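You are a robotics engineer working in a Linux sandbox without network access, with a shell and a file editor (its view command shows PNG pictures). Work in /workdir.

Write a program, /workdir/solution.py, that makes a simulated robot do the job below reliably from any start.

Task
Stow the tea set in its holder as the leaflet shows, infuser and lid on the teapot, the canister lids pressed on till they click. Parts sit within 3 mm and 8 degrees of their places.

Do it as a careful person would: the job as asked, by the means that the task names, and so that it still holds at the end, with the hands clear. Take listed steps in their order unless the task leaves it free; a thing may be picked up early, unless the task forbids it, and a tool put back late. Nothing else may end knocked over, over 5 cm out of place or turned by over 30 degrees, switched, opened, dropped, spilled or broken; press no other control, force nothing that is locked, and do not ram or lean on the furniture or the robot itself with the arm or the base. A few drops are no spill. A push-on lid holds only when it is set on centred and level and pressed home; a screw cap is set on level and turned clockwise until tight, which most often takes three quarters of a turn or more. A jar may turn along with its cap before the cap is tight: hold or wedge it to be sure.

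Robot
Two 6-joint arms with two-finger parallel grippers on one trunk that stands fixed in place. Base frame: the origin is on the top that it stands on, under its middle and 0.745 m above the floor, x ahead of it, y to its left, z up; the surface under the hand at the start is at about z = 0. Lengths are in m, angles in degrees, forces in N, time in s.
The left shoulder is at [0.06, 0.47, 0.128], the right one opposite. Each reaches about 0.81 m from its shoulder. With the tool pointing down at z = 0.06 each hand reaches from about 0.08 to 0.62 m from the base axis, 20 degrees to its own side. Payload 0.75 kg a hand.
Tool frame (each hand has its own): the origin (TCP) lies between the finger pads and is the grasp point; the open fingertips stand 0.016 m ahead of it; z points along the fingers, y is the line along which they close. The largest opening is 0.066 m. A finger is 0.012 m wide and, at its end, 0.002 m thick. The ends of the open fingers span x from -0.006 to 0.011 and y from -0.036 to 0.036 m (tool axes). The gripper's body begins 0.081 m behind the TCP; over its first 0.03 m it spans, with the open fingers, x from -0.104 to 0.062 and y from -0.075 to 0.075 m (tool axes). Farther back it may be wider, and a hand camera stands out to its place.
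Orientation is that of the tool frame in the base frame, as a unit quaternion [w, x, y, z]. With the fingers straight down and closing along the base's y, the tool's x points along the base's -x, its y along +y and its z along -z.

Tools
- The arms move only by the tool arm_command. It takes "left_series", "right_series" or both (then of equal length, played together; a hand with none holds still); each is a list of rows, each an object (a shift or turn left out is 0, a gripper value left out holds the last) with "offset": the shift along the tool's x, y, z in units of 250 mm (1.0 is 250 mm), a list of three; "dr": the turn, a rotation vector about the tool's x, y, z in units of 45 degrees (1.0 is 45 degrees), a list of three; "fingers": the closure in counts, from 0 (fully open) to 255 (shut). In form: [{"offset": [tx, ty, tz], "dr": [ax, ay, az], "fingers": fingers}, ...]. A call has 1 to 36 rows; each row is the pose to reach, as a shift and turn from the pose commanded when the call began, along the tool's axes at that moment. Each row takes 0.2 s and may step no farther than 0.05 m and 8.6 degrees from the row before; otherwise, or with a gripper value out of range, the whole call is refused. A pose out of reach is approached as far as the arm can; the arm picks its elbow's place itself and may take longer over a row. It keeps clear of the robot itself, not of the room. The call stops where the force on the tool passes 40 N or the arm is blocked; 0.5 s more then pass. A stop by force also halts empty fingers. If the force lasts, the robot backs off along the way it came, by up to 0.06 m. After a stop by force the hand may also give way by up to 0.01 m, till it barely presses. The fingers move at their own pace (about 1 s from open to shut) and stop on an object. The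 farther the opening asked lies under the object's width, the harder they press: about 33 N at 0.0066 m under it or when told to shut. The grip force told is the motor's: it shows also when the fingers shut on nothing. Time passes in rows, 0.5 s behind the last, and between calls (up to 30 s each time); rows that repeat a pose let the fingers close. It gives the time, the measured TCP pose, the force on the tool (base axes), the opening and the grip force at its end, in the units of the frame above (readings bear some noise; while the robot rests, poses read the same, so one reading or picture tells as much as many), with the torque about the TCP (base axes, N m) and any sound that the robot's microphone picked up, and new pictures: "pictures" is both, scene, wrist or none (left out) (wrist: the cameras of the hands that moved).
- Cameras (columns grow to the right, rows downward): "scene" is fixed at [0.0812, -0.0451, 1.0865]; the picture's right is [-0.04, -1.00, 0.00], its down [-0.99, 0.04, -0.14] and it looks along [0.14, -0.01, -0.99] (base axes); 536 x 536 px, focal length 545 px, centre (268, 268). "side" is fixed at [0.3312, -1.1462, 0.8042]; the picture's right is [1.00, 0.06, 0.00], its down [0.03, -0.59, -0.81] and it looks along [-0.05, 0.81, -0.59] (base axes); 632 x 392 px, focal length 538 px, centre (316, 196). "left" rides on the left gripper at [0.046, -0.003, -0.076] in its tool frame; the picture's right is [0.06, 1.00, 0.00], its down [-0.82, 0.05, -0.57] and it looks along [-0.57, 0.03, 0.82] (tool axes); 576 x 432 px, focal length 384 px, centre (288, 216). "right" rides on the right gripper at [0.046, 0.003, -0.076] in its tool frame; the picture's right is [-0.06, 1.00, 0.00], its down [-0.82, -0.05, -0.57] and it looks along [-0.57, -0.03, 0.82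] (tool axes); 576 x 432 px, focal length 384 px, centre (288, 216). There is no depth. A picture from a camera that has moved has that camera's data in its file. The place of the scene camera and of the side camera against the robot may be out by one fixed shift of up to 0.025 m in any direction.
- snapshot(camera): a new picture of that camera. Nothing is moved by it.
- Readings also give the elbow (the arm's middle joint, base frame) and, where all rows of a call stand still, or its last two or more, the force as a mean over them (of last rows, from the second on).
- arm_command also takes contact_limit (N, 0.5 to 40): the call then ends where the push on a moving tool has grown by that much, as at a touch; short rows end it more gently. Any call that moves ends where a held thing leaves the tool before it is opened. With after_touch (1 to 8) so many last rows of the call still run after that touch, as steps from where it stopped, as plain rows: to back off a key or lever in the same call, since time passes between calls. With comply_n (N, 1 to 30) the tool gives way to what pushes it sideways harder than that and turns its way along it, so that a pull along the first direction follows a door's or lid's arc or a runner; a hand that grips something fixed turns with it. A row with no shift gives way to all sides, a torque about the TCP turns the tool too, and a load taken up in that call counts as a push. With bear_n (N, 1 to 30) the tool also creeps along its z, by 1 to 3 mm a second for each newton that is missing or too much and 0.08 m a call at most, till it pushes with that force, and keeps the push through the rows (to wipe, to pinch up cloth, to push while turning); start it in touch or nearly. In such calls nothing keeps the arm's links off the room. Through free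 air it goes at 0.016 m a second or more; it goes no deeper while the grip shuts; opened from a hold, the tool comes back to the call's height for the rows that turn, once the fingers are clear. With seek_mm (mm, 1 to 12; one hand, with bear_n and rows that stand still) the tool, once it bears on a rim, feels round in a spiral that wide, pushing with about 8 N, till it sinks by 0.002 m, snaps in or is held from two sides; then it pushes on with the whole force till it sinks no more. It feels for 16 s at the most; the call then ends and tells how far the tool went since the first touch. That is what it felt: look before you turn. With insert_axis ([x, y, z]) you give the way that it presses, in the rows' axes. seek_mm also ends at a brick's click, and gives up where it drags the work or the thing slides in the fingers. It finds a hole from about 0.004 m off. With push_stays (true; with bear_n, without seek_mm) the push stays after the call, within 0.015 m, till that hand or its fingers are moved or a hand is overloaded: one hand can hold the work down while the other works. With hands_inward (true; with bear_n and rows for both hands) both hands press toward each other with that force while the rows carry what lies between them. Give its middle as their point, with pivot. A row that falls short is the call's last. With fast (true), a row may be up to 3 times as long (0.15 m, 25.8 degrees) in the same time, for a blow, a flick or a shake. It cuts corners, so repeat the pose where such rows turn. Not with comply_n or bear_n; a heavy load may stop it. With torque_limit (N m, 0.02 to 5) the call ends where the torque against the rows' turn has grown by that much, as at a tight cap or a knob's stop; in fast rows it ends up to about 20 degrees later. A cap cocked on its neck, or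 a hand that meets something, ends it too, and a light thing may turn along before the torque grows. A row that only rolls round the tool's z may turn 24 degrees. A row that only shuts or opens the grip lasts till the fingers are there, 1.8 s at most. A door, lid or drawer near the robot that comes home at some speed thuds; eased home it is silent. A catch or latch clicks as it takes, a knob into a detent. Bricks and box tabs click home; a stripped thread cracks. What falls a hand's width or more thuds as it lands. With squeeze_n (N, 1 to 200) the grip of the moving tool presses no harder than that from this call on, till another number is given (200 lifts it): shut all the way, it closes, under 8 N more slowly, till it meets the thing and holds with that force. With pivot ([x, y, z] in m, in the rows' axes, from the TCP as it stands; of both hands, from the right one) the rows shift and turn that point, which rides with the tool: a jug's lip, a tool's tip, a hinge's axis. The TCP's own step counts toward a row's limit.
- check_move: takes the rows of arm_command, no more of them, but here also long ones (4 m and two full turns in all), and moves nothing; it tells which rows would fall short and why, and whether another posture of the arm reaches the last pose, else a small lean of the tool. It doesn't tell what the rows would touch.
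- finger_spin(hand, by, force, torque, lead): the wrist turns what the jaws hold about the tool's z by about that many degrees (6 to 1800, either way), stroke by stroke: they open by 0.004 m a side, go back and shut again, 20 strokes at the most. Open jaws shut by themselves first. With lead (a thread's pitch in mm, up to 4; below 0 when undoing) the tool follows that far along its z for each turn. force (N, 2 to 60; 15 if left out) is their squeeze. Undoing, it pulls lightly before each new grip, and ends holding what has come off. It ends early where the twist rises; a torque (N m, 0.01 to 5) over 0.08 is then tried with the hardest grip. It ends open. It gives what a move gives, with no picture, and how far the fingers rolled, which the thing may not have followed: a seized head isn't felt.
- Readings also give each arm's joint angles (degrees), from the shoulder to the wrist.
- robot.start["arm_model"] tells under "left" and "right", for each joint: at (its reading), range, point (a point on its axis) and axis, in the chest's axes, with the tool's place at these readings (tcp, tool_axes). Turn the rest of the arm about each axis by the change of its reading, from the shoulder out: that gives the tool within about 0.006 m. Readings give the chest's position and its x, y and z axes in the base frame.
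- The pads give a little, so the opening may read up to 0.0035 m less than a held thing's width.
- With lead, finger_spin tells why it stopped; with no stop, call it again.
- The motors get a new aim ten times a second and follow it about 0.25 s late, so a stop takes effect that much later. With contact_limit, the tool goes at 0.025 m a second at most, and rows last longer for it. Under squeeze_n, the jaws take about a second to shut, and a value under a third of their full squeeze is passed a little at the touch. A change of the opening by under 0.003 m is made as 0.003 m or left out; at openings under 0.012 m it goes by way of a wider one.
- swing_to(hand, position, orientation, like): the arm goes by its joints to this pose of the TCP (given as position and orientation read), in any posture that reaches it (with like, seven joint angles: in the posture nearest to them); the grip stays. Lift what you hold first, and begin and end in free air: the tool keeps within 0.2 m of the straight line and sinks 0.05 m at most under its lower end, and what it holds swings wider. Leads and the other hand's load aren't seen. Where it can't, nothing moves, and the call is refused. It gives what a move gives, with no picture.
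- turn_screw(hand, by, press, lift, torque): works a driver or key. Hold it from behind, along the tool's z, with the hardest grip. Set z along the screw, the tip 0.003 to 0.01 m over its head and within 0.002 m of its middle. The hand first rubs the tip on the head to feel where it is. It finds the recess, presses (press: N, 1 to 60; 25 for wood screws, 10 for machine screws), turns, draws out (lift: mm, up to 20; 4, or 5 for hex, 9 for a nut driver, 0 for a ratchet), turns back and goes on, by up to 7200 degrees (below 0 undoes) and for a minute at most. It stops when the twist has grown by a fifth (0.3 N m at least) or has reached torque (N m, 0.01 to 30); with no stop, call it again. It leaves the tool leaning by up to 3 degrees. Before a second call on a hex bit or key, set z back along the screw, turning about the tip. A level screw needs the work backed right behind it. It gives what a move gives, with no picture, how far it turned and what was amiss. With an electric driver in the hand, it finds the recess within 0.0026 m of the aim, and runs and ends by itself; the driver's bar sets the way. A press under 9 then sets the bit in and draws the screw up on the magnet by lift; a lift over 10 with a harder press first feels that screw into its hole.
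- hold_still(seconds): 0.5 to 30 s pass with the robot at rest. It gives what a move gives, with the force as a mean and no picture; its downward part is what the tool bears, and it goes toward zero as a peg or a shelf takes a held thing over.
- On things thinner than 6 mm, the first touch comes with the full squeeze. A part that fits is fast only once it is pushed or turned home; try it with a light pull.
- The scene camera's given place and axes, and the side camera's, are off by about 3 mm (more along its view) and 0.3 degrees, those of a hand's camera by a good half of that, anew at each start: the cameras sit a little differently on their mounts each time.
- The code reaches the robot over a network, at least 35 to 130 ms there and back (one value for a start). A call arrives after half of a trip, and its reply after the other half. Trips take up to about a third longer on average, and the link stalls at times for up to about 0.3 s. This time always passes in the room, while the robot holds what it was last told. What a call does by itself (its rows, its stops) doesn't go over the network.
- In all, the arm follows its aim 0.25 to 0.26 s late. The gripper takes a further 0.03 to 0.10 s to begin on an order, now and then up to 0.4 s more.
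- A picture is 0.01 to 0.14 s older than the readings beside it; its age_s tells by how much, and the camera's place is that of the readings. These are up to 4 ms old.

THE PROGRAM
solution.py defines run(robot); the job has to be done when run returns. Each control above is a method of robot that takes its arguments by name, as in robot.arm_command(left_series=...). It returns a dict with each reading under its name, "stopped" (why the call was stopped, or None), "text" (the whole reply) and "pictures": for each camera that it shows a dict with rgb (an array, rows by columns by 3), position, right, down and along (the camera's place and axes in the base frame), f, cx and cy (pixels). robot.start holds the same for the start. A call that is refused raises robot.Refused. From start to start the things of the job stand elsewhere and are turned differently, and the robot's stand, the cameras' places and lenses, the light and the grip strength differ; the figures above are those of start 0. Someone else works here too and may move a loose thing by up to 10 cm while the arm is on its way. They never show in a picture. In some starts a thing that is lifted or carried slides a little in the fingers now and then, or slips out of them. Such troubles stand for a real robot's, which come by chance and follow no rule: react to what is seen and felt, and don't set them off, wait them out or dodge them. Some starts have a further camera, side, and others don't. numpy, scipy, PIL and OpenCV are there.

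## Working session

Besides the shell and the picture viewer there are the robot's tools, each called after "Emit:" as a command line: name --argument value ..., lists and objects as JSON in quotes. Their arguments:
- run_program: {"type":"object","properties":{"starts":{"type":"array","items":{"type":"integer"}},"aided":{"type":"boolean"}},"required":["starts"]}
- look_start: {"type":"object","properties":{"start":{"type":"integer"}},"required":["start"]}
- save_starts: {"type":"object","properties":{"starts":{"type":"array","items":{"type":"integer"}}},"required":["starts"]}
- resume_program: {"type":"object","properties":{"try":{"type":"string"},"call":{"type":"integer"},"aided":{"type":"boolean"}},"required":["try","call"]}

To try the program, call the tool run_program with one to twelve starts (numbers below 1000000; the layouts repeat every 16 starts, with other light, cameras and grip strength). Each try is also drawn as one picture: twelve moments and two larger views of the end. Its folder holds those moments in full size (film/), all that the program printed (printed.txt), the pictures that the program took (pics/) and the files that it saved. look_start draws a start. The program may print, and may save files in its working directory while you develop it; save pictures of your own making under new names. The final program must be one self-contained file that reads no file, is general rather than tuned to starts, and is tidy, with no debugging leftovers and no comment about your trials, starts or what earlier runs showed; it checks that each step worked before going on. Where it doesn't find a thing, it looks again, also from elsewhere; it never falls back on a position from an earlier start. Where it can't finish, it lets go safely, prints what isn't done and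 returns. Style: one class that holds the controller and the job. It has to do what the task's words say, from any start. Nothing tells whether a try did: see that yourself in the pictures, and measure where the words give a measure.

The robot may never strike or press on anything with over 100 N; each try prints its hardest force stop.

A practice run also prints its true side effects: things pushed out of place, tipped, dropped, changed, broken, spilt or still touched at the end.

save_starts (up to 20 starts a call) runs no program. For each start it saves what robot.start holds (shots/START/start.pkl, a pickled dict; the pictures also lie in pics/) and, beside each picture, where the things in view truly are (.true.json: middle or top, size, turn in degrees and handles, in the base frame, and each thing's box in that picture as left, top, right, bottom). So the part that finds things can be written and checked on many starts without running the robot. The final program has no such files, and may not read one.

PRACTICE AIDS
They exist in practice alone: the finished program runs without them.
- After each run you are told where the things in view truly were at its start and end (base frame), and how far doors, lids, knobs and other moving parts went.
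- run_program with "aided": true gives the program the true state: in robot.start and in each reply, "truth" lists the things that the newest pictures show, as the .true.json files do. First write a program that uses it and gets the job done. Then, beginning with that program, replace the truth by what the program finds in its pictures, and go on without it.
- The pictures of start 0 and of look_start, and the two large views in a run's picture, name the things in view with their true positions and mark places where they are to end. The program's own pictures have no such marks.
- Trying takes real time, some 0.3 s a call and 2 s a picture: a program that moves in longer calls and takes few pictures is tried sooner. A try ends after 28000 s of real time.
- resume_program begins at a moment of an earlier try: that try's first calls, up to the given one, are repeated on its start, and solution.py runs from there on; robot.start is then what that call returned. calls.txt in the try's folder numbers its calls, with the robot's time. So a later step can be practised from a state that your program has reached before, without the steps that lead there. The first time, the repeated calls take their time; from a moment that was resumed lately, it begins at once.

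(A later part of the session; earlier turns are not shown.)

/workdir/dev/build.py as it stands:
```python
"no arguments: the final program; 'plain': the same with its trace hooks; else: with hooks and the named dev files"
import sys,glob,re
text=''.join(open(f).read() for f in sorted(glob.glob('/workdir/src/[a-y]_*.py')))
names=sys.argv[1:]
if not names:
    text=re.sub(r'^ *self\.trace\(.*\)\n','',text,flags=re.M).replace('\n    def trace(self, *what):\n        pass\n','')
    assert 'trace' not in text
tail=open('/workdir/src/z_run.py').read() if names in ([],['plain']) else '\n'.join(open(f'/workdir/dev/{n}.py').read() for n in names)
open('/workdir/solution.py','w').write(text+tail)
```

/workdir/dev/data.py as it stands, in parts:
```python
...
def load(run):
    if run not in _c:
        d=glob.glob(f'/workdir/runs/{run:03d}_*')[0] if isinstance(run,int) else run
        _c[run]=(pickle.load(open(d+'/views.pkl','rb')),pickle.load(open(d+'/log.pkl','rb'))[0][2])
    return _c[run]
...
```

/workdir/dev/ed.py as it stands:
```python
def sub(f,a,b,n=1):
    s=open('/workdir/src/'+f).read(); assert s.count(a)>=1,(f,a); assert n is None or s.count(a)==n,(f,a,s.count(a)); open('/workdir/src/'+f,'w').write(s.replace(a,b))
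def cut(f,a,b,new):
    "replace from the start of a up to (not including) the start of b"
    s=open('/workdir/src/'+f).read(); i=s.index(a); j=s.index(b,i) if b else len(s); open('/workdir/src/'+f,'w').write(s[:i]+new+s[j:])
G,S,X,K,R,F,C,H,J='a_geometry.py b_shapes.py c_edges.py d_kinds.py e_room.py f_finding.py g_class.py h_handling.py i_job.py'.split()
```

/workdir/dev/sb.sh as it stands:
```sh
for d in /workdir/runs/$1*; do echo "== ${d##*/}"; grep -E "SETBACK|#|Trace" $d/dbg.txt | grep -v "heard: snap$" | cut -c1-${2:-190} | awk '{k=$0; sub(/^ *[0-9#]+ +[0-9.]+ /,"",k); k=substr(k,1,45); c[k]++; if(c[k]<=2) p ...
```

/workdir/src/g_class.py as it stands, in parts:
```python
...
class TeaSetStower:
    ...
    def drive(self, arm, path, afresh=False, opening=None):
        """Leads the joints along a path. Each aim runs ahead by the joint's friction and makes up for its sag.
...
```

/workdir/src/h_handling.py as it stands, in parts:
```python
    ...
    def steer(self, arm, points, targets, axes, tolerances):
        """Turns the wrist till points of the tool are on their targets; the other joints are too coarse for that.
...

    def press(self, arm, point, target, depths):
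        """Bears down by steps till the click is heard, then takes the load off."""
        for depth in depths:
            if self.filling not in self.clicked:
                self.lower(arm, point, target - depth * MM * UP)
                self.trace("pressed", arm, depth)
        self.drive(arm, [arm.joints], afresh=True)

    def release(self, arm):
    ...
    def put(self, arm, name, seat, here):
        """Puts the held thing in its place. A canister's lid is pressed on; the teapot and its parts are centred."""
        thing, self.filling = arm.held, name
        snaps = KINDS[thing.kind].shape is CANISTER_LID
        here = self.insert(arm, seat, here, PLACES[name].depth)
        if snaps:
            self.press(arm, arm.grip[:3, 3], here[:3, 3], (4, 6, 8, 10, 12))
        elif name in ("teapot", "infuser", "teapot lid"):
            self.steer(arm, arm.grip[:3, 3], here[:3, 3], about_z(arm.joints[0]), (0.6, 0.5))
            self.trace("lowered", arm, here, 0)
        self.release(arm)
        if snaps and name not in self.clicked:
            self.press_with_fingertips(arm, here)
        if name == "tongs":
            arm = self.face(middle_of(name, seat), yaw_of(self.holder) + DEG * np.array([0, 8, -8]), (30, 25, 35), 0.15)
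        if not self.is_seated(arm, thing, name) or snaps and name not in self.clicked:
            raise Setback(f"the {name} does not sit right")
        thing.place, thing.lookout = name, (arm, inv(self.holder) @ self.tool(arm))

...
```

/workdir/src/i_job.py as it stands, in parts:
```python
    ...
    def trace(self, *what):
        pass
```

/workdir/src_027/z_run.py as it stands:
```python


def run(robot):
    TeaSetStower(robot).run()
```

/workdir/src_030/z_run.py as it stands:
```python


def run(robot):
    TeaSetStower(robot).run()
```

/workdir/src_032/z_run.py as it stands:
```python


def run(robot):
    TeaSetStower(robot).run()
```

```bash
cd /workdir; python dev/stack.py 034; bash dev/sb.sh 034; for d in runs/034*; do echo $d; grep -E "lowered to -2|lowered to 0.0|steer|SEATED" $d/dbg.txt | awk '/lowered to -2/{p=1} p{print} /SEATED/{p=0}' | cut -c1-120; done | head -150
```

```text
34_start101 [-0.5  0.2] [-1.5  1.8] [-0.5  1.8] | [ 0.  -0.5] [ 0.3  0.6]>[ 1.   0.6] | [-0.7  1.6] [ 2.6  0.2]>[-1.4 -0.2] | [-0.8  1.3] [ 1.8 -0.3]>[ 0.4 -0.1]
34_start106 [-0.  -0.6] [-1.  1.] [-0.  0.] | [-0.4 -0.5] [-0.6 -0.1]>[-0.6 -0.1] | [ 0. -0.] [-0.2  0.1]>[-0.2  0.1] | [ 0.6 -0.2] [ 0.8  0.1]>[ 0.5  0.1]
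034_start18 [-0.5 -1.4] [ 0.5  0.2] [ 0.5  1.2] | [-0.3 -0.4] [ 0.1 -0.3]>[ 0.1 -0.3] | [ 0.7 -0.3] [ 0.9  1. ]>[ 0.6  0.7] | [ 1.3  0.2] [ 0.8  0.9]>[-0.2  0.7]
034_start34 [ 0.4 -1.4] [-0.5 -0.8] [-1.5 -0.7] | [ 0.   0.6] [ 0.3  1. ]>[ 0.6 -0.2] | [ 0.4  0.1] [ 0.5  1.7]>[-0.4  0.3] | [-0.9 -0.6] [ 0.8 -0.7]>[-0.4 -0.6]
034_start35 [ 0.6 -1.3] [-0.2 -0.6] [-0.1  0.4] | [-0.3 -0.2] [ 0.7 -0.6]>[-0.6 -0.2] | [-0.3 -0.3] [ 0.1 -0.5]>[ 0.1 -0.5] | [-0.   0.2] [ 0.5  0.3]>[ 0.5  0.3]
034_start36 [-0.8  0.1] [-1.8  0.7] [-0.8  0.7] | [-1.1 -1.6] [ 0.7 -0. ]>[-0.8 -0.7] | [-1.8  0.6] [ 0.1  0.7]>[-0.8 -0.8] | [-0.6 -0.8] [ 1.4  0.5]>[ 0.6  0. ]
034_start38 [ 0.5 -0.8] [ 0.2 -0.2] [ 0.2 -0.2] | [-0.4  0.4] [ 0.   0.2]>[ 0.   0.2] | [ 0.2 -0.5] [ 0.2 -0. ]>[ 0.2 -0. ] | [ 0.1 -0.5] [ 0.6  0. ]>[ 0.6  0.1]
034_start53 [-1.5 -0.7] [-1.6  0.9] [-2.6  1.9] | [ 0.8 -0.7] [ 2.7 -0.1]>[ 0.9  0.1] | [-0.7  0.8] [ 0.5 -1.5]>[-0.8  0.2] | [-1.4  1.2] [-0.5 -0.3]>[-0.5 -0.3]
mean [-0.2 -0.7 -0.7  0.4 -0.6  0.6 -0.5  1.1  0.1  0.3]
std  [ 0.7  0.6  0.8  0.8  1.   0.9  0.7  0.5  0.8  0.7]
radius median [ 1.2  1.2  1.2  1.4  1. ] max [ 1.7  2.4  3.2  1.9  1.4] 8
== 034_start101
== 034_start106
== 034_start18
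== 034_start34
== 034_start35
== 034_start36
== 034_start38
== 034_start53
runs/034_start101
  97  199.8 lowered to -2.0 [ 0.29  0.57 -0.21  0.2  -0.14  0.1 ] F [-0.2, -0.2, 5.3] w 58.8
  97  199.8 steer [ 0.29  0.57 -0.21]
  98  200.8 steer [ 0.17  0.72 -0.02]
  99  201.7 steer [ 1.39  0.65 -0.18]
 100  202.7 steer [ 1.6   0.6  -0.21]
 101  203.6 steer [ 1.61  0.59 -0.21]
 102  204.6 steer [ 1.6   0.62 -0.06]
 103  205.5 steer [ 1.04  0.6  -0.07]
 103  205.5 lowered to 0.0 [ 1.04  0.6  -0.07 -0.3  -0.11  0.49] F [0.7, 2.6, 2.8] w 58.8
 108  211.6 SEATED teapot [ 0.03 -0.49  0.9   0.15 -0.24  0.24] tilt 0.3 
 132  248.1 lowered to -2.0 [ 2.59  0.17  0.7  -1.    0.12 -0.03] F [-0.5, 0.2, 7.5] w 38.8
 132  248.1 steer [2.59 0.17 0.7 ]
 133  249.0 steer [ 2.24 -0.05  0.72]
 134  250.0 steer [ 2.1  -0.07  0.72]
 135  250.9 steer [2.13 0.04 0.69]
 136  251.9 steer [-1.35 -0.33  0.6 ]
 137  252.9 steer [-1.94 -0.3   0.62]
 138  253.8 steer [-2.02 -0.24  0.62]
 139  254.8 steer [-1.36 -0.19  0.59]
 139  254.8 lowered to 0.0 [-1.36 -0.19  0.59 -1.18  0.92 -0.16] F [0.8, -0.9, 3.0] w 38.8
 144  260.8 SEATED infuser [-0.7   1.61  0.27 -0.17  0.3  44.73] tilt 0.3 
 164  289.2 lowered to -2.0 [ 1.8  -0.32  1.72  0.47  3.82  0.11] F [1.3, -1.4, 3.2] w 12.3
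 164  289.2 steer [ 1.8  -0.32  1.72]
 165  290.3 steer [ 0.82 -0.18  1.22]
 166  291.2 steer [ 0.42 -0.06  1.23]
 166  291.2 lowered to 0.0 [ 0.42 -0.06  1.23  0.51  3.96  0.24] F [0.1, 0.9, 1.2] w 12.3
 171  297.3 SEATED teapot lid [-0.77  1.34  1.55  1.23  0.22 15.28] tilt 1.2 
runs/034_start106
  77  150.7 lowered to -2.0 [-0.58 -0.12  0.05  0.12 -0.39 -0.16] F [0.2, -0.6, 3.8] w 58.6
  77  150.7 steer [-0.58 -0.12  0.05]
  77  150.7 lowered to 0.0 [-0.58 -0.12  0.05  0.12 -0.39 -0.16] F [0.2, -0.6, 3.8] w 58.6
  82  157.6 SEATED teapot [-0.4  -0.48  0.84  0.09 -0.01 -0.15] tilt 0.1 
  99  184.9 lowered to -2.0 [-0.21  0.14  0.31  0.22  0.2   0.13] F [0.7, 0.0, 7.5] w 38.6
  99  184.9 steer [-0.21  0.14  0.31]
  99  184.9 lowered to 0.0 [-0.21  0.14  0.31  0.22  0.2   0.13] F [0.7, 0.0, 7.5] w 38.6
 104  191.4 SEATED infuser [  0.04  -0.01   0.5    0.1   -0.32 -44.91] tilt 0.3 
 123  217.7 lowered to -2.0 [ 0.8   0.11  0.38  0.62  0.31 -0.16] F [-3.9, 4.4, 1.0] w 12.2
 123  217.7 steer [0.8  0.11 0.38]
 124  218.7 steer [0.95 0.11 0.38]
 125  219.8 steer [0.52 0.1  0.38]
 125  219.8 lowered to 0.0 [ 0.52  0.1   0.38  0.62  0.31 -0.16] F [-0.2, -0.6, 2.4] w 12.2
 130  225.8 SEATED teapot lid [  0.57  -0.18  -0.25   0.63  -1.38 -15.21] tilt 1.5 
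runs/034_start18
  95  180.5 lowered to -2.0 [ 0.12 -0.29 -0.24  0.23  0.55 -0.4 ] F [-0.6, -0.1, 6.7] w 57.2
  95  180.5 steer [ 0.12 -0.29 -0.24]
  95  180.5 lowered to 0.0 [ 0.12 -0.29 -0.24  0.23  0.55 -0.4 ] F [-0.6, -0.1, 6.7] w 57.2
 100  186.3 SEATED teapot [-0.26 -0.41  1.25  0.04  0.31 -0.41] tilt 0.3 
 118  219.4 lowered to -2.0 [ 0.92  0.96  0.3   0.62  0.08 -0.2 ] F [-0.5, -1.1, 6.7] w 38.9
 118  219.4 steer [0.92 0.96 0.3 ]
 119  220.3 steer [0.72 0.86 0.3 ]
 120  221.3 steer [0.63 0.68 0.38]
 120  221.3 lowered to 0.0 [ 0.63  0.68  0.38  0.51  0.1  -0.08] F [-0.4, 0.4, 2.1] w 38.9
 125  227.1 SEATED infuser [   0.71   -0.29    0.77    0.72    0.49 -165.06] tilt 0.6 
 144  256.1 lowered to -2.0 [ 0.82  0.92  1.23  0.29 -0.5  -0.73] F [-0.1, -1.4, 1.8] w 12.2
 144  256.1 steer [0.82 0.92 1.23]
 145  257.1 steer [0.61 1.02 1.14]
 146  258.1 steer [-0.25  0.89  0.22]
 147  259.1 steer [-0.21  0.68  0.31]
 147  259.1 lowered to 0.0 [-0.21  0.68  0.31 -0.24 -0.23 -0.4 ] F [1.4, -1.2, 3.4] w 12.2
 152  265.2 SEATED teapot lid [  1.3    0.24  -0.52  -0.31  -0.49 -15.56] tilt 0.6 
runs/034_start34
 114  271.1 lowered to -2.0 [0.34 1.04 0.04 0.51 0.15 0.38] F [0.3, 0.3, 5.8] w 56.6
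 114  271.1 steer [0.34 1.04 0.04]
 115  272.0 steer [0.42 0.98 0.03]
 116  273.0 steer [ 0.56 -0.16 -0.02]
 116  273.0 lowered to 0.0 [ 0.56 -0.16 -0.02  0.17  0.09  0.44] F [2.3, 0.0, 3.5] w 56.6
 121  278.8 SEATED teapot [ 0.03  0.57  0.68 -0.02  0.24  0.52] tilt 0.2 
 141  312.7 lowered to -2.0 [ 0.53  1.7   0.42  0.54  0.05 -0.44] F [-0.1, 0.1, 4.7] w 38.9
 141  312.7 steer [0.53 1.7  0.42]
 142  313.8 steer [-0.37  0.28  0.26]
 142  313.8 lowered to 0.0 [-0.37  0.28  0.26  0.16  0.26 -0.04] F [-0.5, 1.0, 1.1] w 38.9
 147  319.2 SEATED infuser [   0.41    0.15    0.72    0.02    0.72 -165.03] tilt 0.5 
 170  350.6 lowered to -2.0 [ 0.84 -0.68  0.27  0.25 -0.46 -0.09] F [0.5, -0.8, 8.4] w 12.3
 170  350.6 steer [ 0.84 -0.68  0.27]
 171  351.6 steer [-0.39 -0.59  0.22]
 171  351.6 lowered to 0.0 [-0.39 -0.59  0.22  0.36 -0.16 -0.08] F [0.5, 0.4, 1.6] w 12.3
 176  357.6 SEATED teapot lid [ -0.86  -0.63  -0.13  -0.06   0.28 -15.  ] tilt 0.3 
runs/034_start35
  82  162.0 lowered to -2.0 [ 0.66 -0.62 -0.06  0.42 -0.33  0.01] F [0.3, -0.3, 7.1] w 56.6
  82  162.0 steer [ 0.66 -0.62 -0.06]
  83  163.0 steer [-2.27 -0.16 -0.22]
  84  164.1 steer [-1.35 -0.07 -0.15]
  85  165.1 steer [-0.56 -0.21 -0.2 ]
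  85  165.1 lowered to 0.0 [-0.56 -0.21 -0.2   0.5  -0.09  0.01] F [-1.0, 1.5, 2.7] w 56.6
  90  171.1 SEATED teapot [-0.26 -0.24  0.53  0.09 -0.03 -0.22] tilt 0.1 
 108  198.4 lowered to -2.0 [ 0.13 -0.5  -0.17  0.25  0.11 -0.18] F [-0.4, -0.2, 8.8] w 39.8
 108  198.4 steer [ 0.13 -0.5  -0.17]
 108  198.4 lowered to 0.0 [ 0.13 -0.5  -0.17  0.25  0.11 -0.18] F [-0.4, -0.2, 8.8] w 39.8
 113  204.1 SEATED infuser [ -0.35  -0.26   0.45   0.21   0.21 -15.14] tilt 0.3 
 130  230.5 lowered to -2.0 [ 0.46  0.35  0.36  0.69 -0.54 -0.51] F [0.5, -0.9, 5.5] w 12.1
 130  230.5 steer [0.46 0.35 0.36]
 130  230.5 lowered to 0.0 [ 0.46  0.35  0.36  0.69 -0.54 -0.51] F [0.5, -0.9, 5.5] w 12.1
 135  236.6 SEATED teapot lid [ -0.03   0.21  -0.28  -0.67   0.57 -30.63] tilt 0.9 
runs/034_start36
  76  141.9 lowered to -2.0 [ 0.69 -0.04 -0.31  0.11 -0.23  0.28] F [1.2, -0.3, 9.0] w 56.4
  76  141.9 steer [ 0.69 -0.04 -0.31]
  77  142.8 steer [-1.19 -0.08 -0.17]
  78  143.9 steer [-1.22 -1.09 -0.05]
  79  144.9 steer [-0.9  -0.81 -0.17]
  80  145.9 steer [-0.85 -0.7  -0.09]
  80  145.9 lowered to 0.0 [-0.85 -0.7  -0.09  0.26  0.16  0.02] F [-1.7, 0.6, 0.6] w 56.4
  85  151.9 SEATED teapot [-1.1  -1.56  1.09  0.3   0.22 -0.03] tilt 0.4 
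 108  182.7 lowered to -2.0 [ 0.06  0.65  2.64  1.09  0.72 -0.47] F [-0.5, 0.0, 0.9] w 39.1
 108  182.7 steer [0.06 0.65 2.64]
 109  183.7 steer [ 1.06 -0.65  2.34]
 110  184.7 steer [-1.1   0.46  1.97]
 111  185.7 steer [0.97 0.42 1.92]
 112  186.7 steer [1.2  0.25 0.32]
 113  187.7 steer [1.22 0.11 0.32]
 114  188.7 steer [-0.75 -0.82  0.18]
 114  188.7 lowered to 0.0 [-0.75 -0.82  0.18  0.79  0.84 -0.49] F [-0.9, 0.9, 0.8] w 39.1
 119  194.5 SEATED infuser [ -1.81   0.59   0.58   0.01  -0.21 -15.49] tilt 0.2 
 137  221.2 lowered to -2.0 [ 1.44  0.48  1.22 -0.14 -0.44 -0.04] F [2.2, -2.6, 1.0] w 12.1
 137  221.2 steer [1.44 0.48 1.22]
 138  222.2 steer [-0.53  0.7   0.84]
 139  223.2 steer [-0.8   0.72  0.85]
 140  224.2 steer [ 2.69 -0.1   0.8 ]
 141  225.2 steer [-1.94 -1.02  0.61]
 142  226.2 steer [0.6  0.02 0.34]
 142  226.2 lowered to 0.0 [ 0.6   0.02  0.34 -0.29 -0.38 -0.04] F [2.1, -4.7, 2.7] w 12.1
 147  232.3 SEATED teapot lid [ -0.6   -0.84   0.61  -0.81  -1.53 -30.06] tilt 1.7 
runs/034_start38
  74  140.7 lowered to -2.0 [ 0.03  0.24  0.01  0.41 -0.12  0.55] F [0.7, 0.2, 4.1] w 58.7
  74  140.7 steer [0.03 0.24 0.01]
  74  140.7 lowered to 0.0 [ 0.03  0.24  0.01  0.41 -0.12  0.55] F [0.7, 0.2, 4.1] w 58.7
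  79  146.9 SEATED teapot [-0.44  0.37  0.93 -0.01  0.28  0.81] tilt 0.3 
 102  180.6 lowered to -2.0 [ 0.19 -0.02  0.6   0.16  0.69 -0.16] F [1.2, -0.4, 3.9] w 39.8
 102  180.6 steer [ 0.19 -0.02  0.6 ]
 102  180.6 lowered to 0.0 [ 0.19 -0.02  0.6   0.16  0.69 -0.16] F [1.2, -0.4, 3.9] w 39.8
 107  186.3 SEATED infuser [  0.16  -0.45   0.66   0.09  -0.2  -45.23] tilt 0.2 
 126  215.2 lowered to -2.0 [ 0.64  0.04  1.23  0.34  0.14 -0.35] F [2.0, -1.0, 1.0] w 12.2
 126  215.2 steer [0.64 0.04 1.23]
 127  216.2 steer [0.63 0.13 0.92]
 127  216.2 lowered to 0.0 [ 0.63  0.13  0.92  0.38  0.03 -0.35] F [1.9, -2.1, 3.9] w 12.2
 132  222.4 SEATED teapot lid [  0.14  -0.45   1.25   0.38   0.17 -45.4 ] tilt 0.4 
runs/034_start53
 104  216.6 lowered to -2.0 [ 2.7  -0.07  2.93  0.32 -0.28 -0.06] F [0.3, -0.7, 8.4] w 57.5
 104  216.6 steer [ 2.7  -0.07  2.93]
 105  217.6 steer [ 2.76 -0.1   2.93]
 106  218.7 steer [ 2.7  -0.07  2.93]
 107  219.7 steer [1.4  0.17 3.  ]
 108  220.7 steer [0.95 0.08 2.98]
 108  220.7 lowered to 0.0 [ 0.95  0.08  2.98  0.19  0.01 -0.12] F [1.9, 1.6, 4.4] w 57.5
 113  227.1 SEATED teapot [ 0.81 -0.65  0.43  0.13  0.05 -0.74] tilt 0.1 
 132  259.1 lowered to -2.0 [ 0.5  -1.52  0.21 -0.19 -0.31  0.18] F [0.0, -1.1, 1.6] w 39.3
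 132  259.1 steer [ 0.5  -1.52  0.21]
 133  260.2 steer [ 0.46 -1.54  0.21]
 134  261.2 steer [-0.96  0.02  0.01]
 135  262.2 steer [-0.85  0.25 -0.02]
```

```bash
cd /workdir/dev; cat > /tmp/e3.py <<'E'
from ed import *
sub(H,'''        elif name in ("teapot", "infuser", "teapot lid"):
            self.steer(''','''        elif name in ("teapot", "infuser", "teapot lid"):
            self.unload(arm)
            self.trace("lowered", arm, here, 0.001)
            self.steer(''')
sub(H,'''                self.trace("pressed", arm, depth)
        self.drive(arm, [arm.joints], afresh=True)
''','''                self.trace("pressed", arm, depth)
        self.unload(arm)
''')
sub(H,'''    def press(self, arm, point, target, depths):''','''    def unload(self, arm):
        """Takes the aim back to where the arm is, so that it no longer bears on anything."""
        self.drive(arm, [arm.joints], afresh=True)

    def press(self, arm, point, target, depths):''')
E
PYTHONPATH=. python /tmp/e3.py; cd ..; python dev/build.py devcls x_stack
```

```text
(no output)
```

Emit:
run_program --starts '[18,35,36,101,53,34]' --aided true

```text
start 18: the program ran to its end; ended at 361 s after 186 calls; force stops 0; side effects: none; picture: runs/035_start18/film.png
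truly, at the start (base frame, m): tea set holder middle [0.356, -0.001, 0.015], turned -89.0 degrees; tasting cup middle [0.146, 0.321, 0.018], turned -18.0 degrees; aroma cup middle [0.186, -0.063, 0.025], turned 170.0 degrees; tasting cup middle [0.113, -0.069, 0.018], turned -164.0 degrees; aroma cup middle [0.246, 0.402, 0.025], turned -147.0 degrees; tasting cup middle [0.032, -0.275, 0.018], turned 145.0 degrees; aroma cup middle [-0.013, -0.087, 0.025], turned -66.0 degrees; tasting cup middle [0.527, -0.327, 0.018], turned -51.0 degrees; aroma cup middle [0.236, -0.509, 0.025], turned 15.0 degrees; clay teapot middle [0.558, 0.293, 0.023], turned -5.0 degrees; tea infuser middle [0.19, 0.519, 0.019], turned -94.0 degrees; teapot lid middle [0.456, 0.231, 0.013], turned -123.0 degrees; tea pitcher middle [0.428, -0.229, 0.03], turned -94.0 degrees; black tea canister middle [0.414, -0.34, 0.03], turned 132.0 degrees; gold tea canister middle [0.27, -0.215, 0.03], turned -160.0 degrees; pair of tea tongs middle [0.056, 0.116, 0.008], turned -27.0 degrees
truly, at the end (base frame, m): tea set holder middle [0.356, -0.001, 0.015], turned -89.0 degrees; tasting cup middle [0.146, 0.321, 0.018], turned -18.0 degrees; aroma cup middle [0.186, -0.063, 0.025], turned 170.0 degrees; tasting cup middle [0.113, -0.069, 0.018], turned -164.0 degrees; aroma cup middle [0.246, 0.402, 0.025], turned -147.0 degrees; tasting cup middle [0.032, -0.275, 0.018], turned 145.0 degrees; aroma cup middle [-0.013, -0.087, 0.025], turned -66.0 degrees; tasting cup middle [0.527, -0.327, 0.018], turned -51.0 degrees; aroma cup middle [0.236, -0.509, 0.025], turned 15.0 degrees; clay teapot middle [0.431, 0.045, 0.035], turned -90.0 degrees; tea infuser middle [0.431, 0.049, 0.048],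 turned 104.0 degrees; teapot lid middle [0.431, 0.048, 0.073], turned -138.0 degrees; tea pitcher middle [0.428, -0.229, 0.03], turned -94.0 degrees; black tea canister middle [0.414, -0.34, 0.03], turned 132.0 degrees; gold tea canister middle [0.27, -0.215, 0.03], turned -160.0 degrees; pair of tea tongs middle [0.056, 0.116, 0.008], turned -27.0 degrees
Setback: the left arm finds no clear way.
Setback: the left arm finds no clear way.
Setback: the left arm finds no clear way.
Setback: the left arm finds no clear way.

start 35: the program ran to its end; ended at 264 s after 156 calls; force stops 0; side effects: none; picture: runs/035_start35/film.png
truly, at the start (base frame, m): tea set holder middle [0.366, 0.047, 0.015], turned -86.0 degrees; tasting cup middle [0.085, 0.162, 0.018], turned -155.0 degrees; aroma cup middle [0.178, 0.361, 0.025], turned 100.0 degrees; tasting cup middle [0.078, -0.102, 0.018], turned -114.0 degrees; aroma cup middle [0.288, 0.259, 0.025], turned 65.0 degrees; tasting cup middle [0.315, -0.304, 0.018], turned -145.0 degrees; aroma cup middle [0.254, -0.19, 0.025], turned -14.0 degrees; tasting cup middle [0.466, -0.176, 0.018], turned 116.0 degrees; aroma cup middle [0.254, -0.374, 0.025], turned 107.0 degrees; clay teapot middle [0.343, 0.337, 0.023], turned -12.0 degrees; tea infuser middle [0.448, 0.316, 0.019], turned -117.0 degrees; teapot lid middle [0.247, 0.438, 0.013], turned -124.0 degrees; tea pitcher middle [0.472, -0.27, 0.03], turned 108.0 degrees; black tea canister middle [0.242, -0.454, 0.03], turned -14.0 degrees; gold tea canister middle [0.329, -0.211, 0.03], turned -84.0 degrees; pair of tea tongs middle [-0.001, 0.216, 0.008], turned 114.0 degrees
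truly, at the end (base frame, m): tea set holder middle [0.366, 0.047, 0.015], turned -86.0 degrees; tasting cup middle [0.085, 0.162, 0.018], turned -155.0 degrees; aroma cup middle [0.178, 0.361, 0.025], turned 100.0 degrees; tasting cup middle [0.078, -0.102, 0.018], turned -114.0 degrees; aroma cup middle [0.288, 0.259, 0.025], turned 65.0 degrees; tasting cup middle [0.315, -0.304, 0.018], turned -145.0 degrees; aroma cup middle [0.254, -0.19, 0.025], turned -14.0 degrees; tasting cup middle [0.466, -0.176, 0.018], turned 116.0 degrees; aroma cup middle [0.254, -0.374, 0.025], turned 107.0 degrees; clay teapot middle [0.439, 0.097, 0.035], turned -86.0 degrees; tea infuser middle [0.439, 0.1, 0.048], turned -127.0 degrees; teapot lid middle [0.439, 0.1, 0.073], turned -150.0 degrees; tea pitcher middle [0.472, -0.27, 0.03], turned 108.0 degrees; black tea canister middle [0.242, -0.454, 0.03], turned -14.0 degrees; gold tea canister middle [0.329, -0.211, 0.03], turned -84.0 degrees; pair of tea tongs middle [-0.001, 0.216, 0.008], turned 114.0 degrees

start 36: the program ran to its end; ended at 293 s after 171 calls; force stops 0; side effects: none; picture: runs/035_start36/film.png
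truly, at the start (base frame, m): tea set holder middle [0.36, -0.038, 0.015], turned -90.0 degrees; tasting cup middle [0.148, 0.295, 0.018], turned -165.0 degrees; aroma cup middle [0.109, 0.219, 0.025], turned 19.0 degrees; tasting cup middle [0.462, 0.415, 0.018], turned -153.0 degrees; aroma cup middle [0.131, 0.09, 0.025], turned 5.0 degrees; tasting cup middle [0.117, -0.083, 0.018], turned -131.0 degrees; aroma cup middle [0.427, -0.268, 0.025], turned 28.0 degrees; tasting cup middle [0.126, -0.328, 0.018], turned 67.0 degrees; aroma cup middle [0.33, -0.521, 0.025], turned -36.0 degrees; clay teapot middle [0.321, 0.229, 0.023], turned -11.0 degrees; tea infuser middle [0.222, 0.306, 0.019], turned -176.0 degrees; teapot lid middle [0.4, 0.321, 0.013], turned -88.0 degrees; tea pitcher middle [0.226, -0.302, 0.03], turned 6.0 degrees; black tea canister middle [0.324, -0.343, 0.03], turned 116.0 degrees; gold tea canister middle [0.478, -0.36, 0.03], turned 166.0 degrees; pair of tea tongs middle [0.195, -0.029, 0.008], turned -104.0 degrees
truly, at the end (base frame, m): tea set holder middle [0.36, -0.038, 0.015], turned -90.0 degrees; tasting cup middle [0.148, 0.295, 0.018], turned -165.0 degrees; aroma cup middle [0.109, 0.219, 0.025], turned 19.0 degrees; tasting cup middle [0.462, 0.415, 0.018], turned -153.0 degrees; aroma cup middle [0.131, 0.09, 0.025], turned 5.0 degrees; tasting cup middle [0.117, -0.083, 0.018], turned -131.0 degrees; aroma cup middle [0.427, -0.268, 0.025], turned 28.0 degrees; tasting cup middle [0.126, -0.328, 0.018], turned 67.0 degrees; aroma cup middle [0.33, -0.521, 0.025], turned -36.0 degrees; clay teapot middle [0.435, 0.008, 0.035], turned -90.0 degrees; tea infuser middle [0.436, 0.01, 0.048], turned 168.0 degrees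; teapot lid middle [0.435, 0.011, 0.073], turned -118.0 degrees; tea pitcher middle [0.226, -0.302, 0.03], turned 6.0 degrees; black tea canister middle [0.324, -0.343, 0.03], turned 116.0 degrees; gold tea canister middle [0.478, -0.36, 0.03], turned 166.0 degrees; pair of tea tongs middle [0.195, -0.029, 0.008], turned -104.0 degrees

start 101: the program ran to its end; ended at 354 s after 206 calls; force stops 0; side effects: none; picture: runs/035_start101/film.png
truly, at the start (base frame, m): tea set holder middle [0.377, -0.088, 0.015], turned -91.0 degrees; tasting cup middle [0.11, 0.193, 0.018], turned 13.0 degrees; aroma cup middle [0.2, -0.023, 0.025], turned -59.0 degrees; tasting cup middle [0.292, 0.153, 0.018], turned 30.0 degrees; aroma cup middle [0.421, 0.148, 0.025], turned -130.0 degrees; tasting cup middle [0.376, -0.592, 0.018], turned -136.0 degrees; aroma cup middle [0.336, -0.352, 0.025], turned -115.0 degrees; tasting cup middle [0.029, -0.279, 0.018], turned 88.0 degrees; aroma cup middle [0.273, -0.316, 0.025], turned 94.0 degrees; clay teapot middle [0.209, 0.433, 0.023], turned 44.0 degrees; tea infuser middle [0.251, 0.256, 0.019], turned 175.0 degrees; teapot lid middle [0.453, 0.26, 0.013], turned -166.0 degrees; tea pitcher middle [0.201, -0.184, 0.03], turned 82.0 degrees; black tea canister middle [0.183, -0.258, 0.03], turned 124.0 degrees; gold tea canister middle [0.537, -0.396, 0.03], turned -88.0 degrees; pair of tea tongs middle [0.143, 0.077, 0.008], turned 161.0 degrees
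truly, at the end (base frame, m): tea set holder middle [0.377, -0.088, 0.015], turned -91.0 degrees; tasting cup middle [0.11, 0.193, 0.018], turned 13.0 degrees; aroma cup middle [0.2, -0.023, 0.025], turned -59.0 degrees; tasting cup middle [0.292, 0.153, 0.018], turned 30.0 degrees; aroma cup middle [0.421, 0.148, 0.025], turned -130.0 degrees; tasting cup middle [0.376, -0.592, 0.018], turned -136.0 degrees; aroma cup middle [0.336, -0.352, 0.025], turned -115.0 degrees; tasting cup middle [0.029, -0.279, 0.018], turned 88.0 degrees; aroma cup middle [0.273, -0.316, 0.025], turned 94.0 degrees; clay teapot middle [0.453, -0.045, 0.035], turned -88.0 degrees; tea infuser middle [0.453, -0.042, 0.048], turned -140.0 degrees; teapot lid middle [0.454, -0.041, 0.073], turned -152.0 degrees; tea pitcher middle [0.201, -0.184, 0.03], turned 82.0 degrees; black tea canister middle [0.183, -0.258, 0.03], turned 124.0 degrees; gold tea canister middle [0.537, -0.396, 0.03], turned -88.0 degrees; pair of tea tongs middle [0.143, 0.077, 0.008], turned 161.0 degrees
Setback: the infuser does not sit right.

start 53: the program ran to its end; ended at 308 s after 171 calls; force stops 0; side effects: none; picture: runs/035_start53/film.png
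truly, at the start (base frame, m): tea set holder middle [0.377, -0.088, 0.015], turned -91.0 degrees; tasting cup middle [0.11, 0.193, 0.018], turned 13.0 degrees; aroma cup middle [0.2, -0.024, 0.025], turned -59.0 degrees; tasting cup middle [0.292, 0.153, 0.018], turned 30.0 degrees; aroma cup middle [0.421, 0.148, 0.025], turned -130.0 degrees; tasting cup middle [0.376, -0.592, 0.018], turned -136.0 degrees; aroma cup middle [0.336, -0.352, 0.025], turned -115.0 degrees; tasting cup middle [0.029, -0.279, 0.018], turned 88.0 degrees; aroma cup middle [0.272, -0.316, 0.025], turned 94.0 degrees; clay teapot middle [0.209, 0.432, 0.023], turned 44.0 degrees; tea infuser middle [0.251, 0.256, 0.019], turned 175.0 degrees; teapot lid middle [0.453, 0.26, 0.013], turned -166.0 degrees; tea pitcher middle [0.201, -0.184, 0.03], turned 82.0 degrees; black tea canister middle [0.183, -0.258, 0.03], turned 124.0 degrees; gold tea canister middle [0.536, -0.396, 0.03], turned -88.0 degrees; pair of tea tongs middle [0.143, 0.077, 0.008], turned 161.0 degrees
truly, at the end (base frame, m): tea set holder middle [0.377, -0.088, 0.015], turned -91.0 degrees; tasting cup middle [0.11, 0.193, 0.018], turned 13.0 degrees; aroma cup middle [0.2, -0.024, 0.025], turned -59.0 degrees; tasting cup middle [0.292, 0.153, 0.018], turned 30.0 degrees; aroma cup middle [0.421, 0.148, 0.025], turned -130.0 degrees; tasting cup middle [0.376, -0.592, 0.018], turned -136.0 degrees; aroma cup middle [0.336, -0.352, 0.025], turned -115.0 degrees; tasting cup middle [0.029, -0.279, 0.018], turned 88.0 degrees; aroma cup middle [0.272, -0.316, 0.025], turned 94.0 degrees; clay teapot middle [0.453, -0.044, 0.035], turned -91.0 degrees; tea infuser middle [0.453, -0.04, 0.048], turned -140.0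 degrees; teapot lid middle [0.452, -0.04, 0.073], turned -152.0 degrees; tea pitcher middle [0.201, -0.184, 0.03], turned 82.0 degrees; black tea canister middle [0.183, -0.258, 0.03], turned 124.0 degrees; gold tea canister middle [0.536, -0.396, 0.03], turned -88.0 degrees; pair of tea tongs middle [0.143, 0.077, 0.008], turned 161.0 degrees

start 34: the program ran to its end; ended at 334 s after 190 calls; force stops 0; side effects: none; picture: runs/035_start34/film.png
truly, at the start (base frame, m): tea set holder middle [0.356, -0.001, 0.015], turned -89.0 degrees; tasting cup middle [0.146, 0.321, 0.018], turned -18.0 degrees; aroma cup middle [0.186, -0.063, 0.025], turned 170.0 degrees; tasting cup middle [0.113, -0.069, 0.018], turned -164.0 degrees; aroma cup middle [0.246, 0.402, 0.025], turned -147.0 degrees; tasting cup middle [0.032, -0.275, 0.018], turned 145.0 degrees; aroma cup middle [-0.013, -0.087, 0.025], turned -66.0 degrees; tasting cup middle [0.527, -0.327, 0.018], turned -51.0 degrees; aroma cup middle [0.236, -0.509, 0.025], turned 15.0 degrees; clay teapot middle [0.558, 0.293, 0.023], turned -5.0 degrees; tea infuser middle [0.19, 0.519, 0.019], turned -94.0 degrees; teapot lid middle [0.456, 0.231, 0.013], turned -123.0 degrees; tea pitcher middle [0.428, -0.229, 0.03], turned -94.0 degrees; black tea canister middle [0.414, -0.34, 0.03], turned 132.0 degrees; gold tea canister middle [0.27, -0.215, 0.03], turned -160.0 degrees; pair of tea tongs middle [0.056, 0.116, 0.008], turned -27.0 degrees
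truly, at the end (base frame, m): tea set holder middle [0.356, -0.001, 0.015], turned -89.0 degrees; tasting cup middle [0.146, 0.321, 0.018], turned -18.0 degrees; aroma cup middle [0.186, -0.063, 0.025], turned 170.0 degrees; tasting cup middle [0.113, -0.069, 0.018], turned -164.0 degrees; aroma cup middle [0.246, 0.402, 0.025], turned -147.0 degrees; tasting cup middle [0.032, -0.275, 0.018], turned 145.0 degrees; aroma cup middle [-0.013, -0.087, 0.025], turned -66.0 degrees; tasting cup middle [0.527, -0.327, 0.018], turned -51.0 degrees; aroma cup middle [0.236, -0.509, 0.025], turned 15.0 degrees; clay teapot middle [0.431, 0.044, 0.035], turned -89.0 degrees; tea infuser middle [0.432, 0.047, 0.048], turned 103.0 degrees; teapot lid middle [0.431, 0.048, 0.073], turned -138.0 degrees; tea pitcher middle [0.428, -0.229, 0.03], turned -94.0 degrees; black tea canister middle [0.414, -0.34, 0.03], turned 132.0 degrees; gold tea canister middle [0.27, -0.215, 0.03], turned -160.0 degrees; pair of tea tongs middle [0.056, 0.116, 0.008], turned -27.0 degrees
```

```bash
cd /workdir; python dev/stack.py 035 | cut -c1-200; for d in runs/035*; do echo $d; grep -E "lowered to -2|lowered to 1.0|lowered to 0.0|steer|SEATED" $d/dbg.txt | awk '/lowered to -2/{p=1} p{print} /SEATED/{p=0}' | awk '{ if ($3=="steer") printf "  s%s,%s",$4$5,$6; else if ($3=="SEATED") print "  ->",$4,$5,$6,$7,$8; else {match($0,/\[[^]]*\]/); s=substr($0,RSTART,20); printf " L%s %s",$5,s} }' | tr -s ' ' | cut -c1-250; done; grep -nE "PLAN|SETBACK" runs/035_start18/dbg.txt
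```

```text
35_start101 [-0.5 -1.8] [-0.5 -1.2] [ 0.5 -0.2] | [ 2.7 -0.1] [ 0.3 -0.8]>[-0.4 -0.8] | [-0.4 -2.6] [ 2.2 -1.2]>[ 0.9 -0.6] | [ 0.9 -0.8] [-0.2  0.6]>[ 0.5  0.6]
035_start18 [-0.5 -0.4] [-0.5  1.2] [-0.5  0.2] | [ 0.1 -0.7] [-0.1 -0.2]>[-0.1 -0.2] | [-0.6 -0.1] [-0.3 -0.5]>[-0.3 -0.5] | [-0.4  0.7] [ 0.   2.1]>[ 0.   0.5]
035_start34 [-0.5 -1.4] [ 0.5 -0.8] [-0.5  0.2] | [-0.3  0.1] [-0.2 -0.2]>[-0.2 -0.2] | [ 0.7  0.4] [-0.4  1.3]>[ 0.3  0.7] | [ 0.1  0.2] [ 1.9 -0.6]>[-0.8  0.2]
035_start35 [ 0.6 -1.3] [ 0.8 -0.7] [ 0.8 -0.7] | [ 0.1  0.1] [ 0.2 -0.3]>[ 0.2 -0.3] | [-0.4 -0.1] [-0.8 -0.2]>[-0.3 -0.2] | [-0.1 -0.4] [ 1.  -0.5]>[ 0.6  0.2]
035_start36 [-0.8  0.1] [ 0.2 -0.3] [-0.8  0.7] | [-0.8 -0.8] [-0.6 -0.7]>[-0.2 -0.7] | [ 0.3 -1.1] [-0.  -0.6]>[ 0.1 -0.6] | [-0.2 -0.5] [ 3.1 -0.6]>[ 0.4  0.1]
035_start53 [-0.5 -0.7] [-0.6  0.9] [-1.6  0.9] | [ 0.8 -0.1] [ 0.9 -0.2]>[ 0.7 -0.3] | [ 0.5  0.2] [ 0.3  0.4]>[ 0.3  0.4] | [-0.7  0.4] [-0.6 -0.2]>[-0.6 -0.2]
mean [-0.4 -0.9 -0.  -0.1 -0.3  0.2  0.4  0.8 -0.3  0.3]
std  [ 0.5  0.6  0.5  0.9  0.8  0.5  0.5  0.7  0.7  0.7]
radius median [ 1.2  1.1  0.8  1.1  1.2] max [ 1.9  1.3  1.8  1.6  1.4] 6
runs/035_start101
 L-2.0 [ 0.04 -0.8 0.76 - L1.0 [ 0.28 -0.78 0.78 s[0.28,-0.78 s[0.24,-0.83 s[0.31,-0.91 s[-0.11-0.94,0.89] s[-0.36-0.85,0.91] L0.0 [-0.36 -0.85 0.91 -> teapot [ 2.67 -0.09 1.1
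 L-2.0 [ 1.34 -1.38 0.2 L1.0 [ 2.2 -1.19 0.27 s[2.2,-1.19 s[1.31,-0.66 s[1.23,-0.6 s[1.02,-0.53 s[0.88,-0.55 L0.0 [ 0.88 -0.55 0.37 -> infuser [-0.36 -2.57 0.02 -0.24
 L-2.0 [ 0.24 -0.45 1.05 L1.0 [0.46 0.2 0.87 0.22 s[0.460.2,0.87] L0.0 [0.46 0.2 0.87 0.22 -> infuser [ 0.37 -0.45 0.19
 L-2.0 [ 0.51 0.12 0.37 L1.0 [-0.2 0.56 0.58 - s[-0.20.56,0.58] s[0.330.68,0.56] s[0.450.55,0.47] L0.0 [ 0.45 0.55 0.47 -> teapot lid [ 0.92 -0.83
runs/035_start18
 L-2.0 [ 0.6 -0.21 0.52 L1.0 [-0.11 -0.24 0.73 s[-0.11-0.24,0.73] L0.0 [-0.11 -0.24 0.73 -> teapot [ 0.15 -0.69 1.34
 L-2.0 [-0.35 -0.23 0.99 - L1.0 [-0.29 -0.49 1.08 - s[-0.29-0.49,1.08] L0.0 [-0.29 -0.49 1.08 - -> infuser [ -0.64 -0.06 0.86
 L-2.0 [-1.22 1.46 0.49 L1.0 [ 0.04 2.09 0.18 s[0.042.09,0.18] s[-0.020.92,0.44] s[0.010.71,0.42] s[0.020.46,0.38] L0.0 [ 0.02 0.46 0.38 -> teapot lid [ -0.43 0.66
runs/035_start34
 L-2.0 [-0.17 -0.23 0.35 L1.0 [-0.17 -0.23 0.35 s[-0.17-0.23,0.35] L0.0 [-0.17 -0.23 0.35 -> teapot [-0.3 0.15 0.47 0.31
 L-2.0 [ 0.52 1.22 0.55 L1.0 [-0.36 1.3 0.56 s[-0.361.3,0.56] s[0.131.35,0.57] s[0.151.01,0.44] s[0.330.89,0.41] s[0.310.66,0.39] L0.0 [ 0.31 0.66 0.39 -> infuser [ 0.71 0.37 0.76
 L-2.0 [ 1.46 0.31 0.37 L1.0 [ 1.95 -0.57 0.25 s[1.95,-0.57 s[2.16,-0.01 s[2.08,0.06 s[-0.850.25,0.15] L0.0 [-0.85 0.25 0.15 -> teapot lid [ 0.09 0.22
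runs/035_start35
 L-2.0 [ 0.83 -0.38 0.09 L1.0 [ 0.18 -0.3 0.22 s[0.18,-0.3 L0.0 [ 0.18 -0.3 0.22 -> teapot [ 0.09 0.13 0.67
 L-2.0 [-0.34 -0.27 0.14 L1.0 [-0.8 -0.18 0.66 s[-0.8-0.18,0.66] s[-0.26-0.24,0.63] L0.0 [-0.26 -0.24 0.63 -> infuser [ -0.41 -0.09 0.71
 L-2.0 [ 0.73 -0.24 -0.09 L1.0 [ 1.01 -0.49 -0.02 s[1.01,-0.49 s[-0.46-0.9,0.14] s[0.60.19,0.03] L0.0 [ 0.6 0.19 0.03 -> teapot lid [ -0.05 -0.41
runs/035_start36
 L-2.0 [-0.08 -0.58 0.48 L1.0 [-0.6 -0.66 0.16 s[-0.6-0.66,0.16] s[-0.6-0.66,0.16] s[-0.24-0.69,0.17] L0.0 [-0.24 -0.69 0.17 -> teapot [-0.83 -0.76 1. 0.33
 L-2.0 [-0.32 -0.61 0.12 L1.0 [-0.02 -0.61 0.2 s[-0.02-0.61,0.2 s[-0.08-0.68,0.2 s[0.14,-0.57 L0.0 [ 0.14 -0.57 0.26 -> infuser [ 0.27 -1.1 -0.06
 L-2.0 [ 1.26 0.18 1.42 L1.0 [ 3.12 -0.57 0.57 s[3.12,-0.57 s[1.31,-0.06 s[0.360.06,0.53] L0.0 [ 0.36 0.06 0.53 -> teapot lid [ -0.18 -0.46
runs/035_start53
 L-2.0 [ 0.32 -0.11 -0.74 L1.0 [ 0.88 -0.23 -0.74 s[0.88,-0.23 s[0.88,-0.25 s[0.67,-0.31 L0.0 [ 0.67 -0.31 -0.74 -> teapot [ 0.82 -0.06 0.07
 L-2.0 [ 0.05 0.86 2.04 L1.0 [ 0.31 0.39 1.36 s[0.310.39,1.36] L0.0 [ 0.31 0.39 1.36 -> infuser [ 0.47 0.17 0.25
 L-2.0 [ 0.89 -0.21 0.55 L1.0 [-0.55 -0.24 0.97 s[-0.55-0.24,0.97] L0.0 [-0.55 -0.24 0.97 -> teapot lid [-0.68 0.37 0.78
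31:  94  199.2 ===== PLAN teapot [552.44 293.34  -0.06] left effort 0.3 lean 0  cpu 37
32:  94  199.2 SETBACK the left arm finds no clear way
33:  95  213.0 ===== PLAN teapot [552.44 293.34  -0.06] left effort 1.2 lean 10  cpu 38
34:  95  213.0 SETBACK the left arm finds no clear way
35:  96  215.0 ===== PLAN teapot [552.44 293.34  -0.06] left effort 2.7 lean 0  cpu 39
36:  96  215.0 SETBACK the left arm finds no clear way
37:  97  217.2 ===== PLAN teapot [552.44 293.34  -0.06] left effort 3.3 lean 10  cpu 40
38:  97  217.2 SETBACK the left arm finds no clear way
41: 102  233.6 ===== PLAN teapot [552.78 292.85  -0.06] left effort 4.3 lean 10  cpu 46
63: 126  272.7 ===== PLAN infuser [188.14 518.27   0.27] left effort 2.6 lean 18  cpu 48
87: 152  314.2 ===== PLAN teapot lid [456.35 230.96   0.09] left effort 0.5 lean 10  cpu 50
```

```bash
cd /workdir; sed -n 1,45p runs/035_start18/dbg.txt | cut -c1-220; cat > /tmp/q.py <<'E'
import sys,pickle,numpy as np
np.set_printoptions(linewidth=200,suppress=True,precision=3)
log=pickle.load(open('/workdir/runs/035_start18/log.pkl','rb'))
for n in list(range(88,104)):
    name,kw,r=log[n]
    if 'left_position' not in r: print(n,name); continue
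    print(n,name,len(kw.get('left_series',[])),np.array(r['left_position']),np.array(r['left_joint angles']),r.get('stopped'), np.array(r['right_position']))
E
python /tmp/q.py
```

```text
  36   70.2 above 0.9925258503330529 0.9925126269447249 0.025449015141794006
holder [354.45  -1.19] 0.6109059294520814 leaflet [ 0.51 -0.02] 0.21
left 7 [-0.45  0.23 -0.1   1.74  1.43 -1.55] [ 3.09 -1.49 -0.69] fr [0.26 0.51 0.56 0.25 0.11 0.36]
right 7 [ 0.28  0.34 -0.07 -1.28 -0.4   0.9 ] [-3.09  1.49 -0.71] fr [0.26 0.61 0.51 0.14 0.14 0.32]
  38   73.9 WALL 0.676
  40   77.7 stock left [('infuser', 188, 518, 72), ('aroma cup', 244, 402, 57)] missing 15
  42   81.3 stock left [('tasting cup', 145, 321, 69), ('teapot lid', 456, 231, 54)] missing 13
  44   84.4 stock left [('tongs', 55, 116, 89), ('tasting cup', 111, -68, 73), ('aroma cup', 184, -63, 35)] missing 10
  46   88.7 stock left [('pitcher', 426, -228, 95)] missing 9
  49   96.9 stock right [('tasting cup', 525, -328, 82), ('gold lid', 290, -348, 64), ('black canister', 413, -340, 59)] missing 6
  51  100.2 stock right [('black lid', 187, -306, 64)] missing 5
  53  104.8 stock right [('tasting cup', 32, -275, 51), ('aroma cup', -13, -88, 35)] missing 3
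  55  110.3 stock right [('aroma cup', 235, -509, 53)] missing 2
  58  115.6 stock left [('teapot', 552, 293, 91)] missing 1
  60  119.4 stock left [] missing 1
  62  125.5 stock left [] missing 1
  64  129.8 stock left [] missing 1
  66  134.4 stock left [] missing 1
  69  140.0 stock right [] missing 1
  71  143.4 stock right [] missing 1
  73  148.2 stock right [] missing 1
  75  151.7 stock right [] missing 1
  77  156.4 stock right [] missing 1
  80  162.4 stock left [] missing 1
  82  167.6 stock left [] missing 1
  84  173.3 stock left [] missing 1
  87  180.4 stock right [] missing 1
  90  187.6 stock left [] missing 1
  92  190.5 stock left [] missing 1
  94  199.2 stock left [] missing 1
  94  199.2 ===== PLAN teapot [552.44 293.34  -0.06] left effort 0.3 lean 0  cpu 37
  94  199.2 SETBACK the left arm finds no clear way
  95  213.0 ===== PLAN teapot [552.44 293.34  -0.06] left effort 1.2 lean 10  cpu 38
  95  213.0 SETBACK the left arm finds no clear way
  96  215.0 ===== PLAN teapot [552.44 293.34  -0.06] left effort 2.7 lean 0  cpu 39
  96  215.0 SETBACK the left arm finds no clear way
  97  217.2 ===== PLAN teapot [552.44 293.34  -0.06] left effort 3.3 lean 10  cpu 40
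  97  217.2 SETBACK the left arm finds no clear way
 100  230.5 stock left [('teapot lid', 546, 297, 24)] missing 2
 102  233.6 stock left [] missing 1
 102  233.6 ===== PLAN teapot [552.78 292.85  -0.06] left effort 4.3 lean 10  cpu 46
 104  241.1 thing sup 0.78 n 165 [ 0.65  0.02  0.65 -0.08 -0.07  0.02] tilt 0.1
 107  244.2 thing sup 0.88 n 115 [-0.01  0.06  0.04  0.05  0.05 -0.07] tilt 0.0
 107  244.2 steer [-1.78 -2.46 -6.29]
 108  245.6 steer [ 1.   -1.26  2.66]
88 arm_command 0 [0.391 0.433 0.291] [ 5.3 -5.3  0.  84.2  1.8 99.3 -1.6] None [ 0.39  -0.435  0.288]
89 arm_command 14 [0.221 0.181 0.231] [55.8 -3.7  0.  94.1  8.4 92.7 54.9] None [ 0.391 -0.434  0.288]
90 snapshot
91 arm_command 8 [0.117 0.235 0.232] [ 61.9 -15.    0.  108.2  18.  100.   47.1] None [ 0.391 -0.434  0.289]
92 snapshot
93 arm_command 32 [-0.018  0.608  0.23 ] [-129.4  -36.3    0.   122.1    7.8   98.    50.3] None [ 0.391 -0.433  0.289]
94 snapshot
95 arm_command 3 [-0.019  0.608  0.234] [-129.5  -36.2    0.   121.1    7.8   98.8   50.8] None [ 0.392 -0.433  0.289]
96 arm_command 3 [-0.019  0.608  0.239] [-129.5  -36.1    0.   120.2    7.8   99.6   51.1] None [ 0.392 -0.433  0.289]
97 arm_command 3 [-0.019  0.608  0.244] [-129.5  -36.     0.   119.2    7.8  100.5   51.1] None [ 0.392 -0.433  0.289]
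98 arm_command 3 [-0.019  0.607  0.249] [-129.6  -36.     0.   118.1    7.8  101.6   51.3] None [ 0.392 -0.433  0.289]
99 arm_command 32 [0.21  0.468 0.2  ] [ -1.  -35.9   0.  127.2   1.5  95.1  -2.1] None [ 0.392 -0.432  0.289]
100 snapshot
101 arm_command 9 [0.267 0.347 0.2  ] [ 29.1 -17.9   0.  114.2   1.9  89.9  -1.5] None [ 0.392 -0.432  0.289]
102 snapshot
103 arm_command 29 [0.558 0.292 0.135] [ 18.   27.6   0.   69.3   4.6  72.  162. ] None [ 0.392 -0.432  0.289]
```

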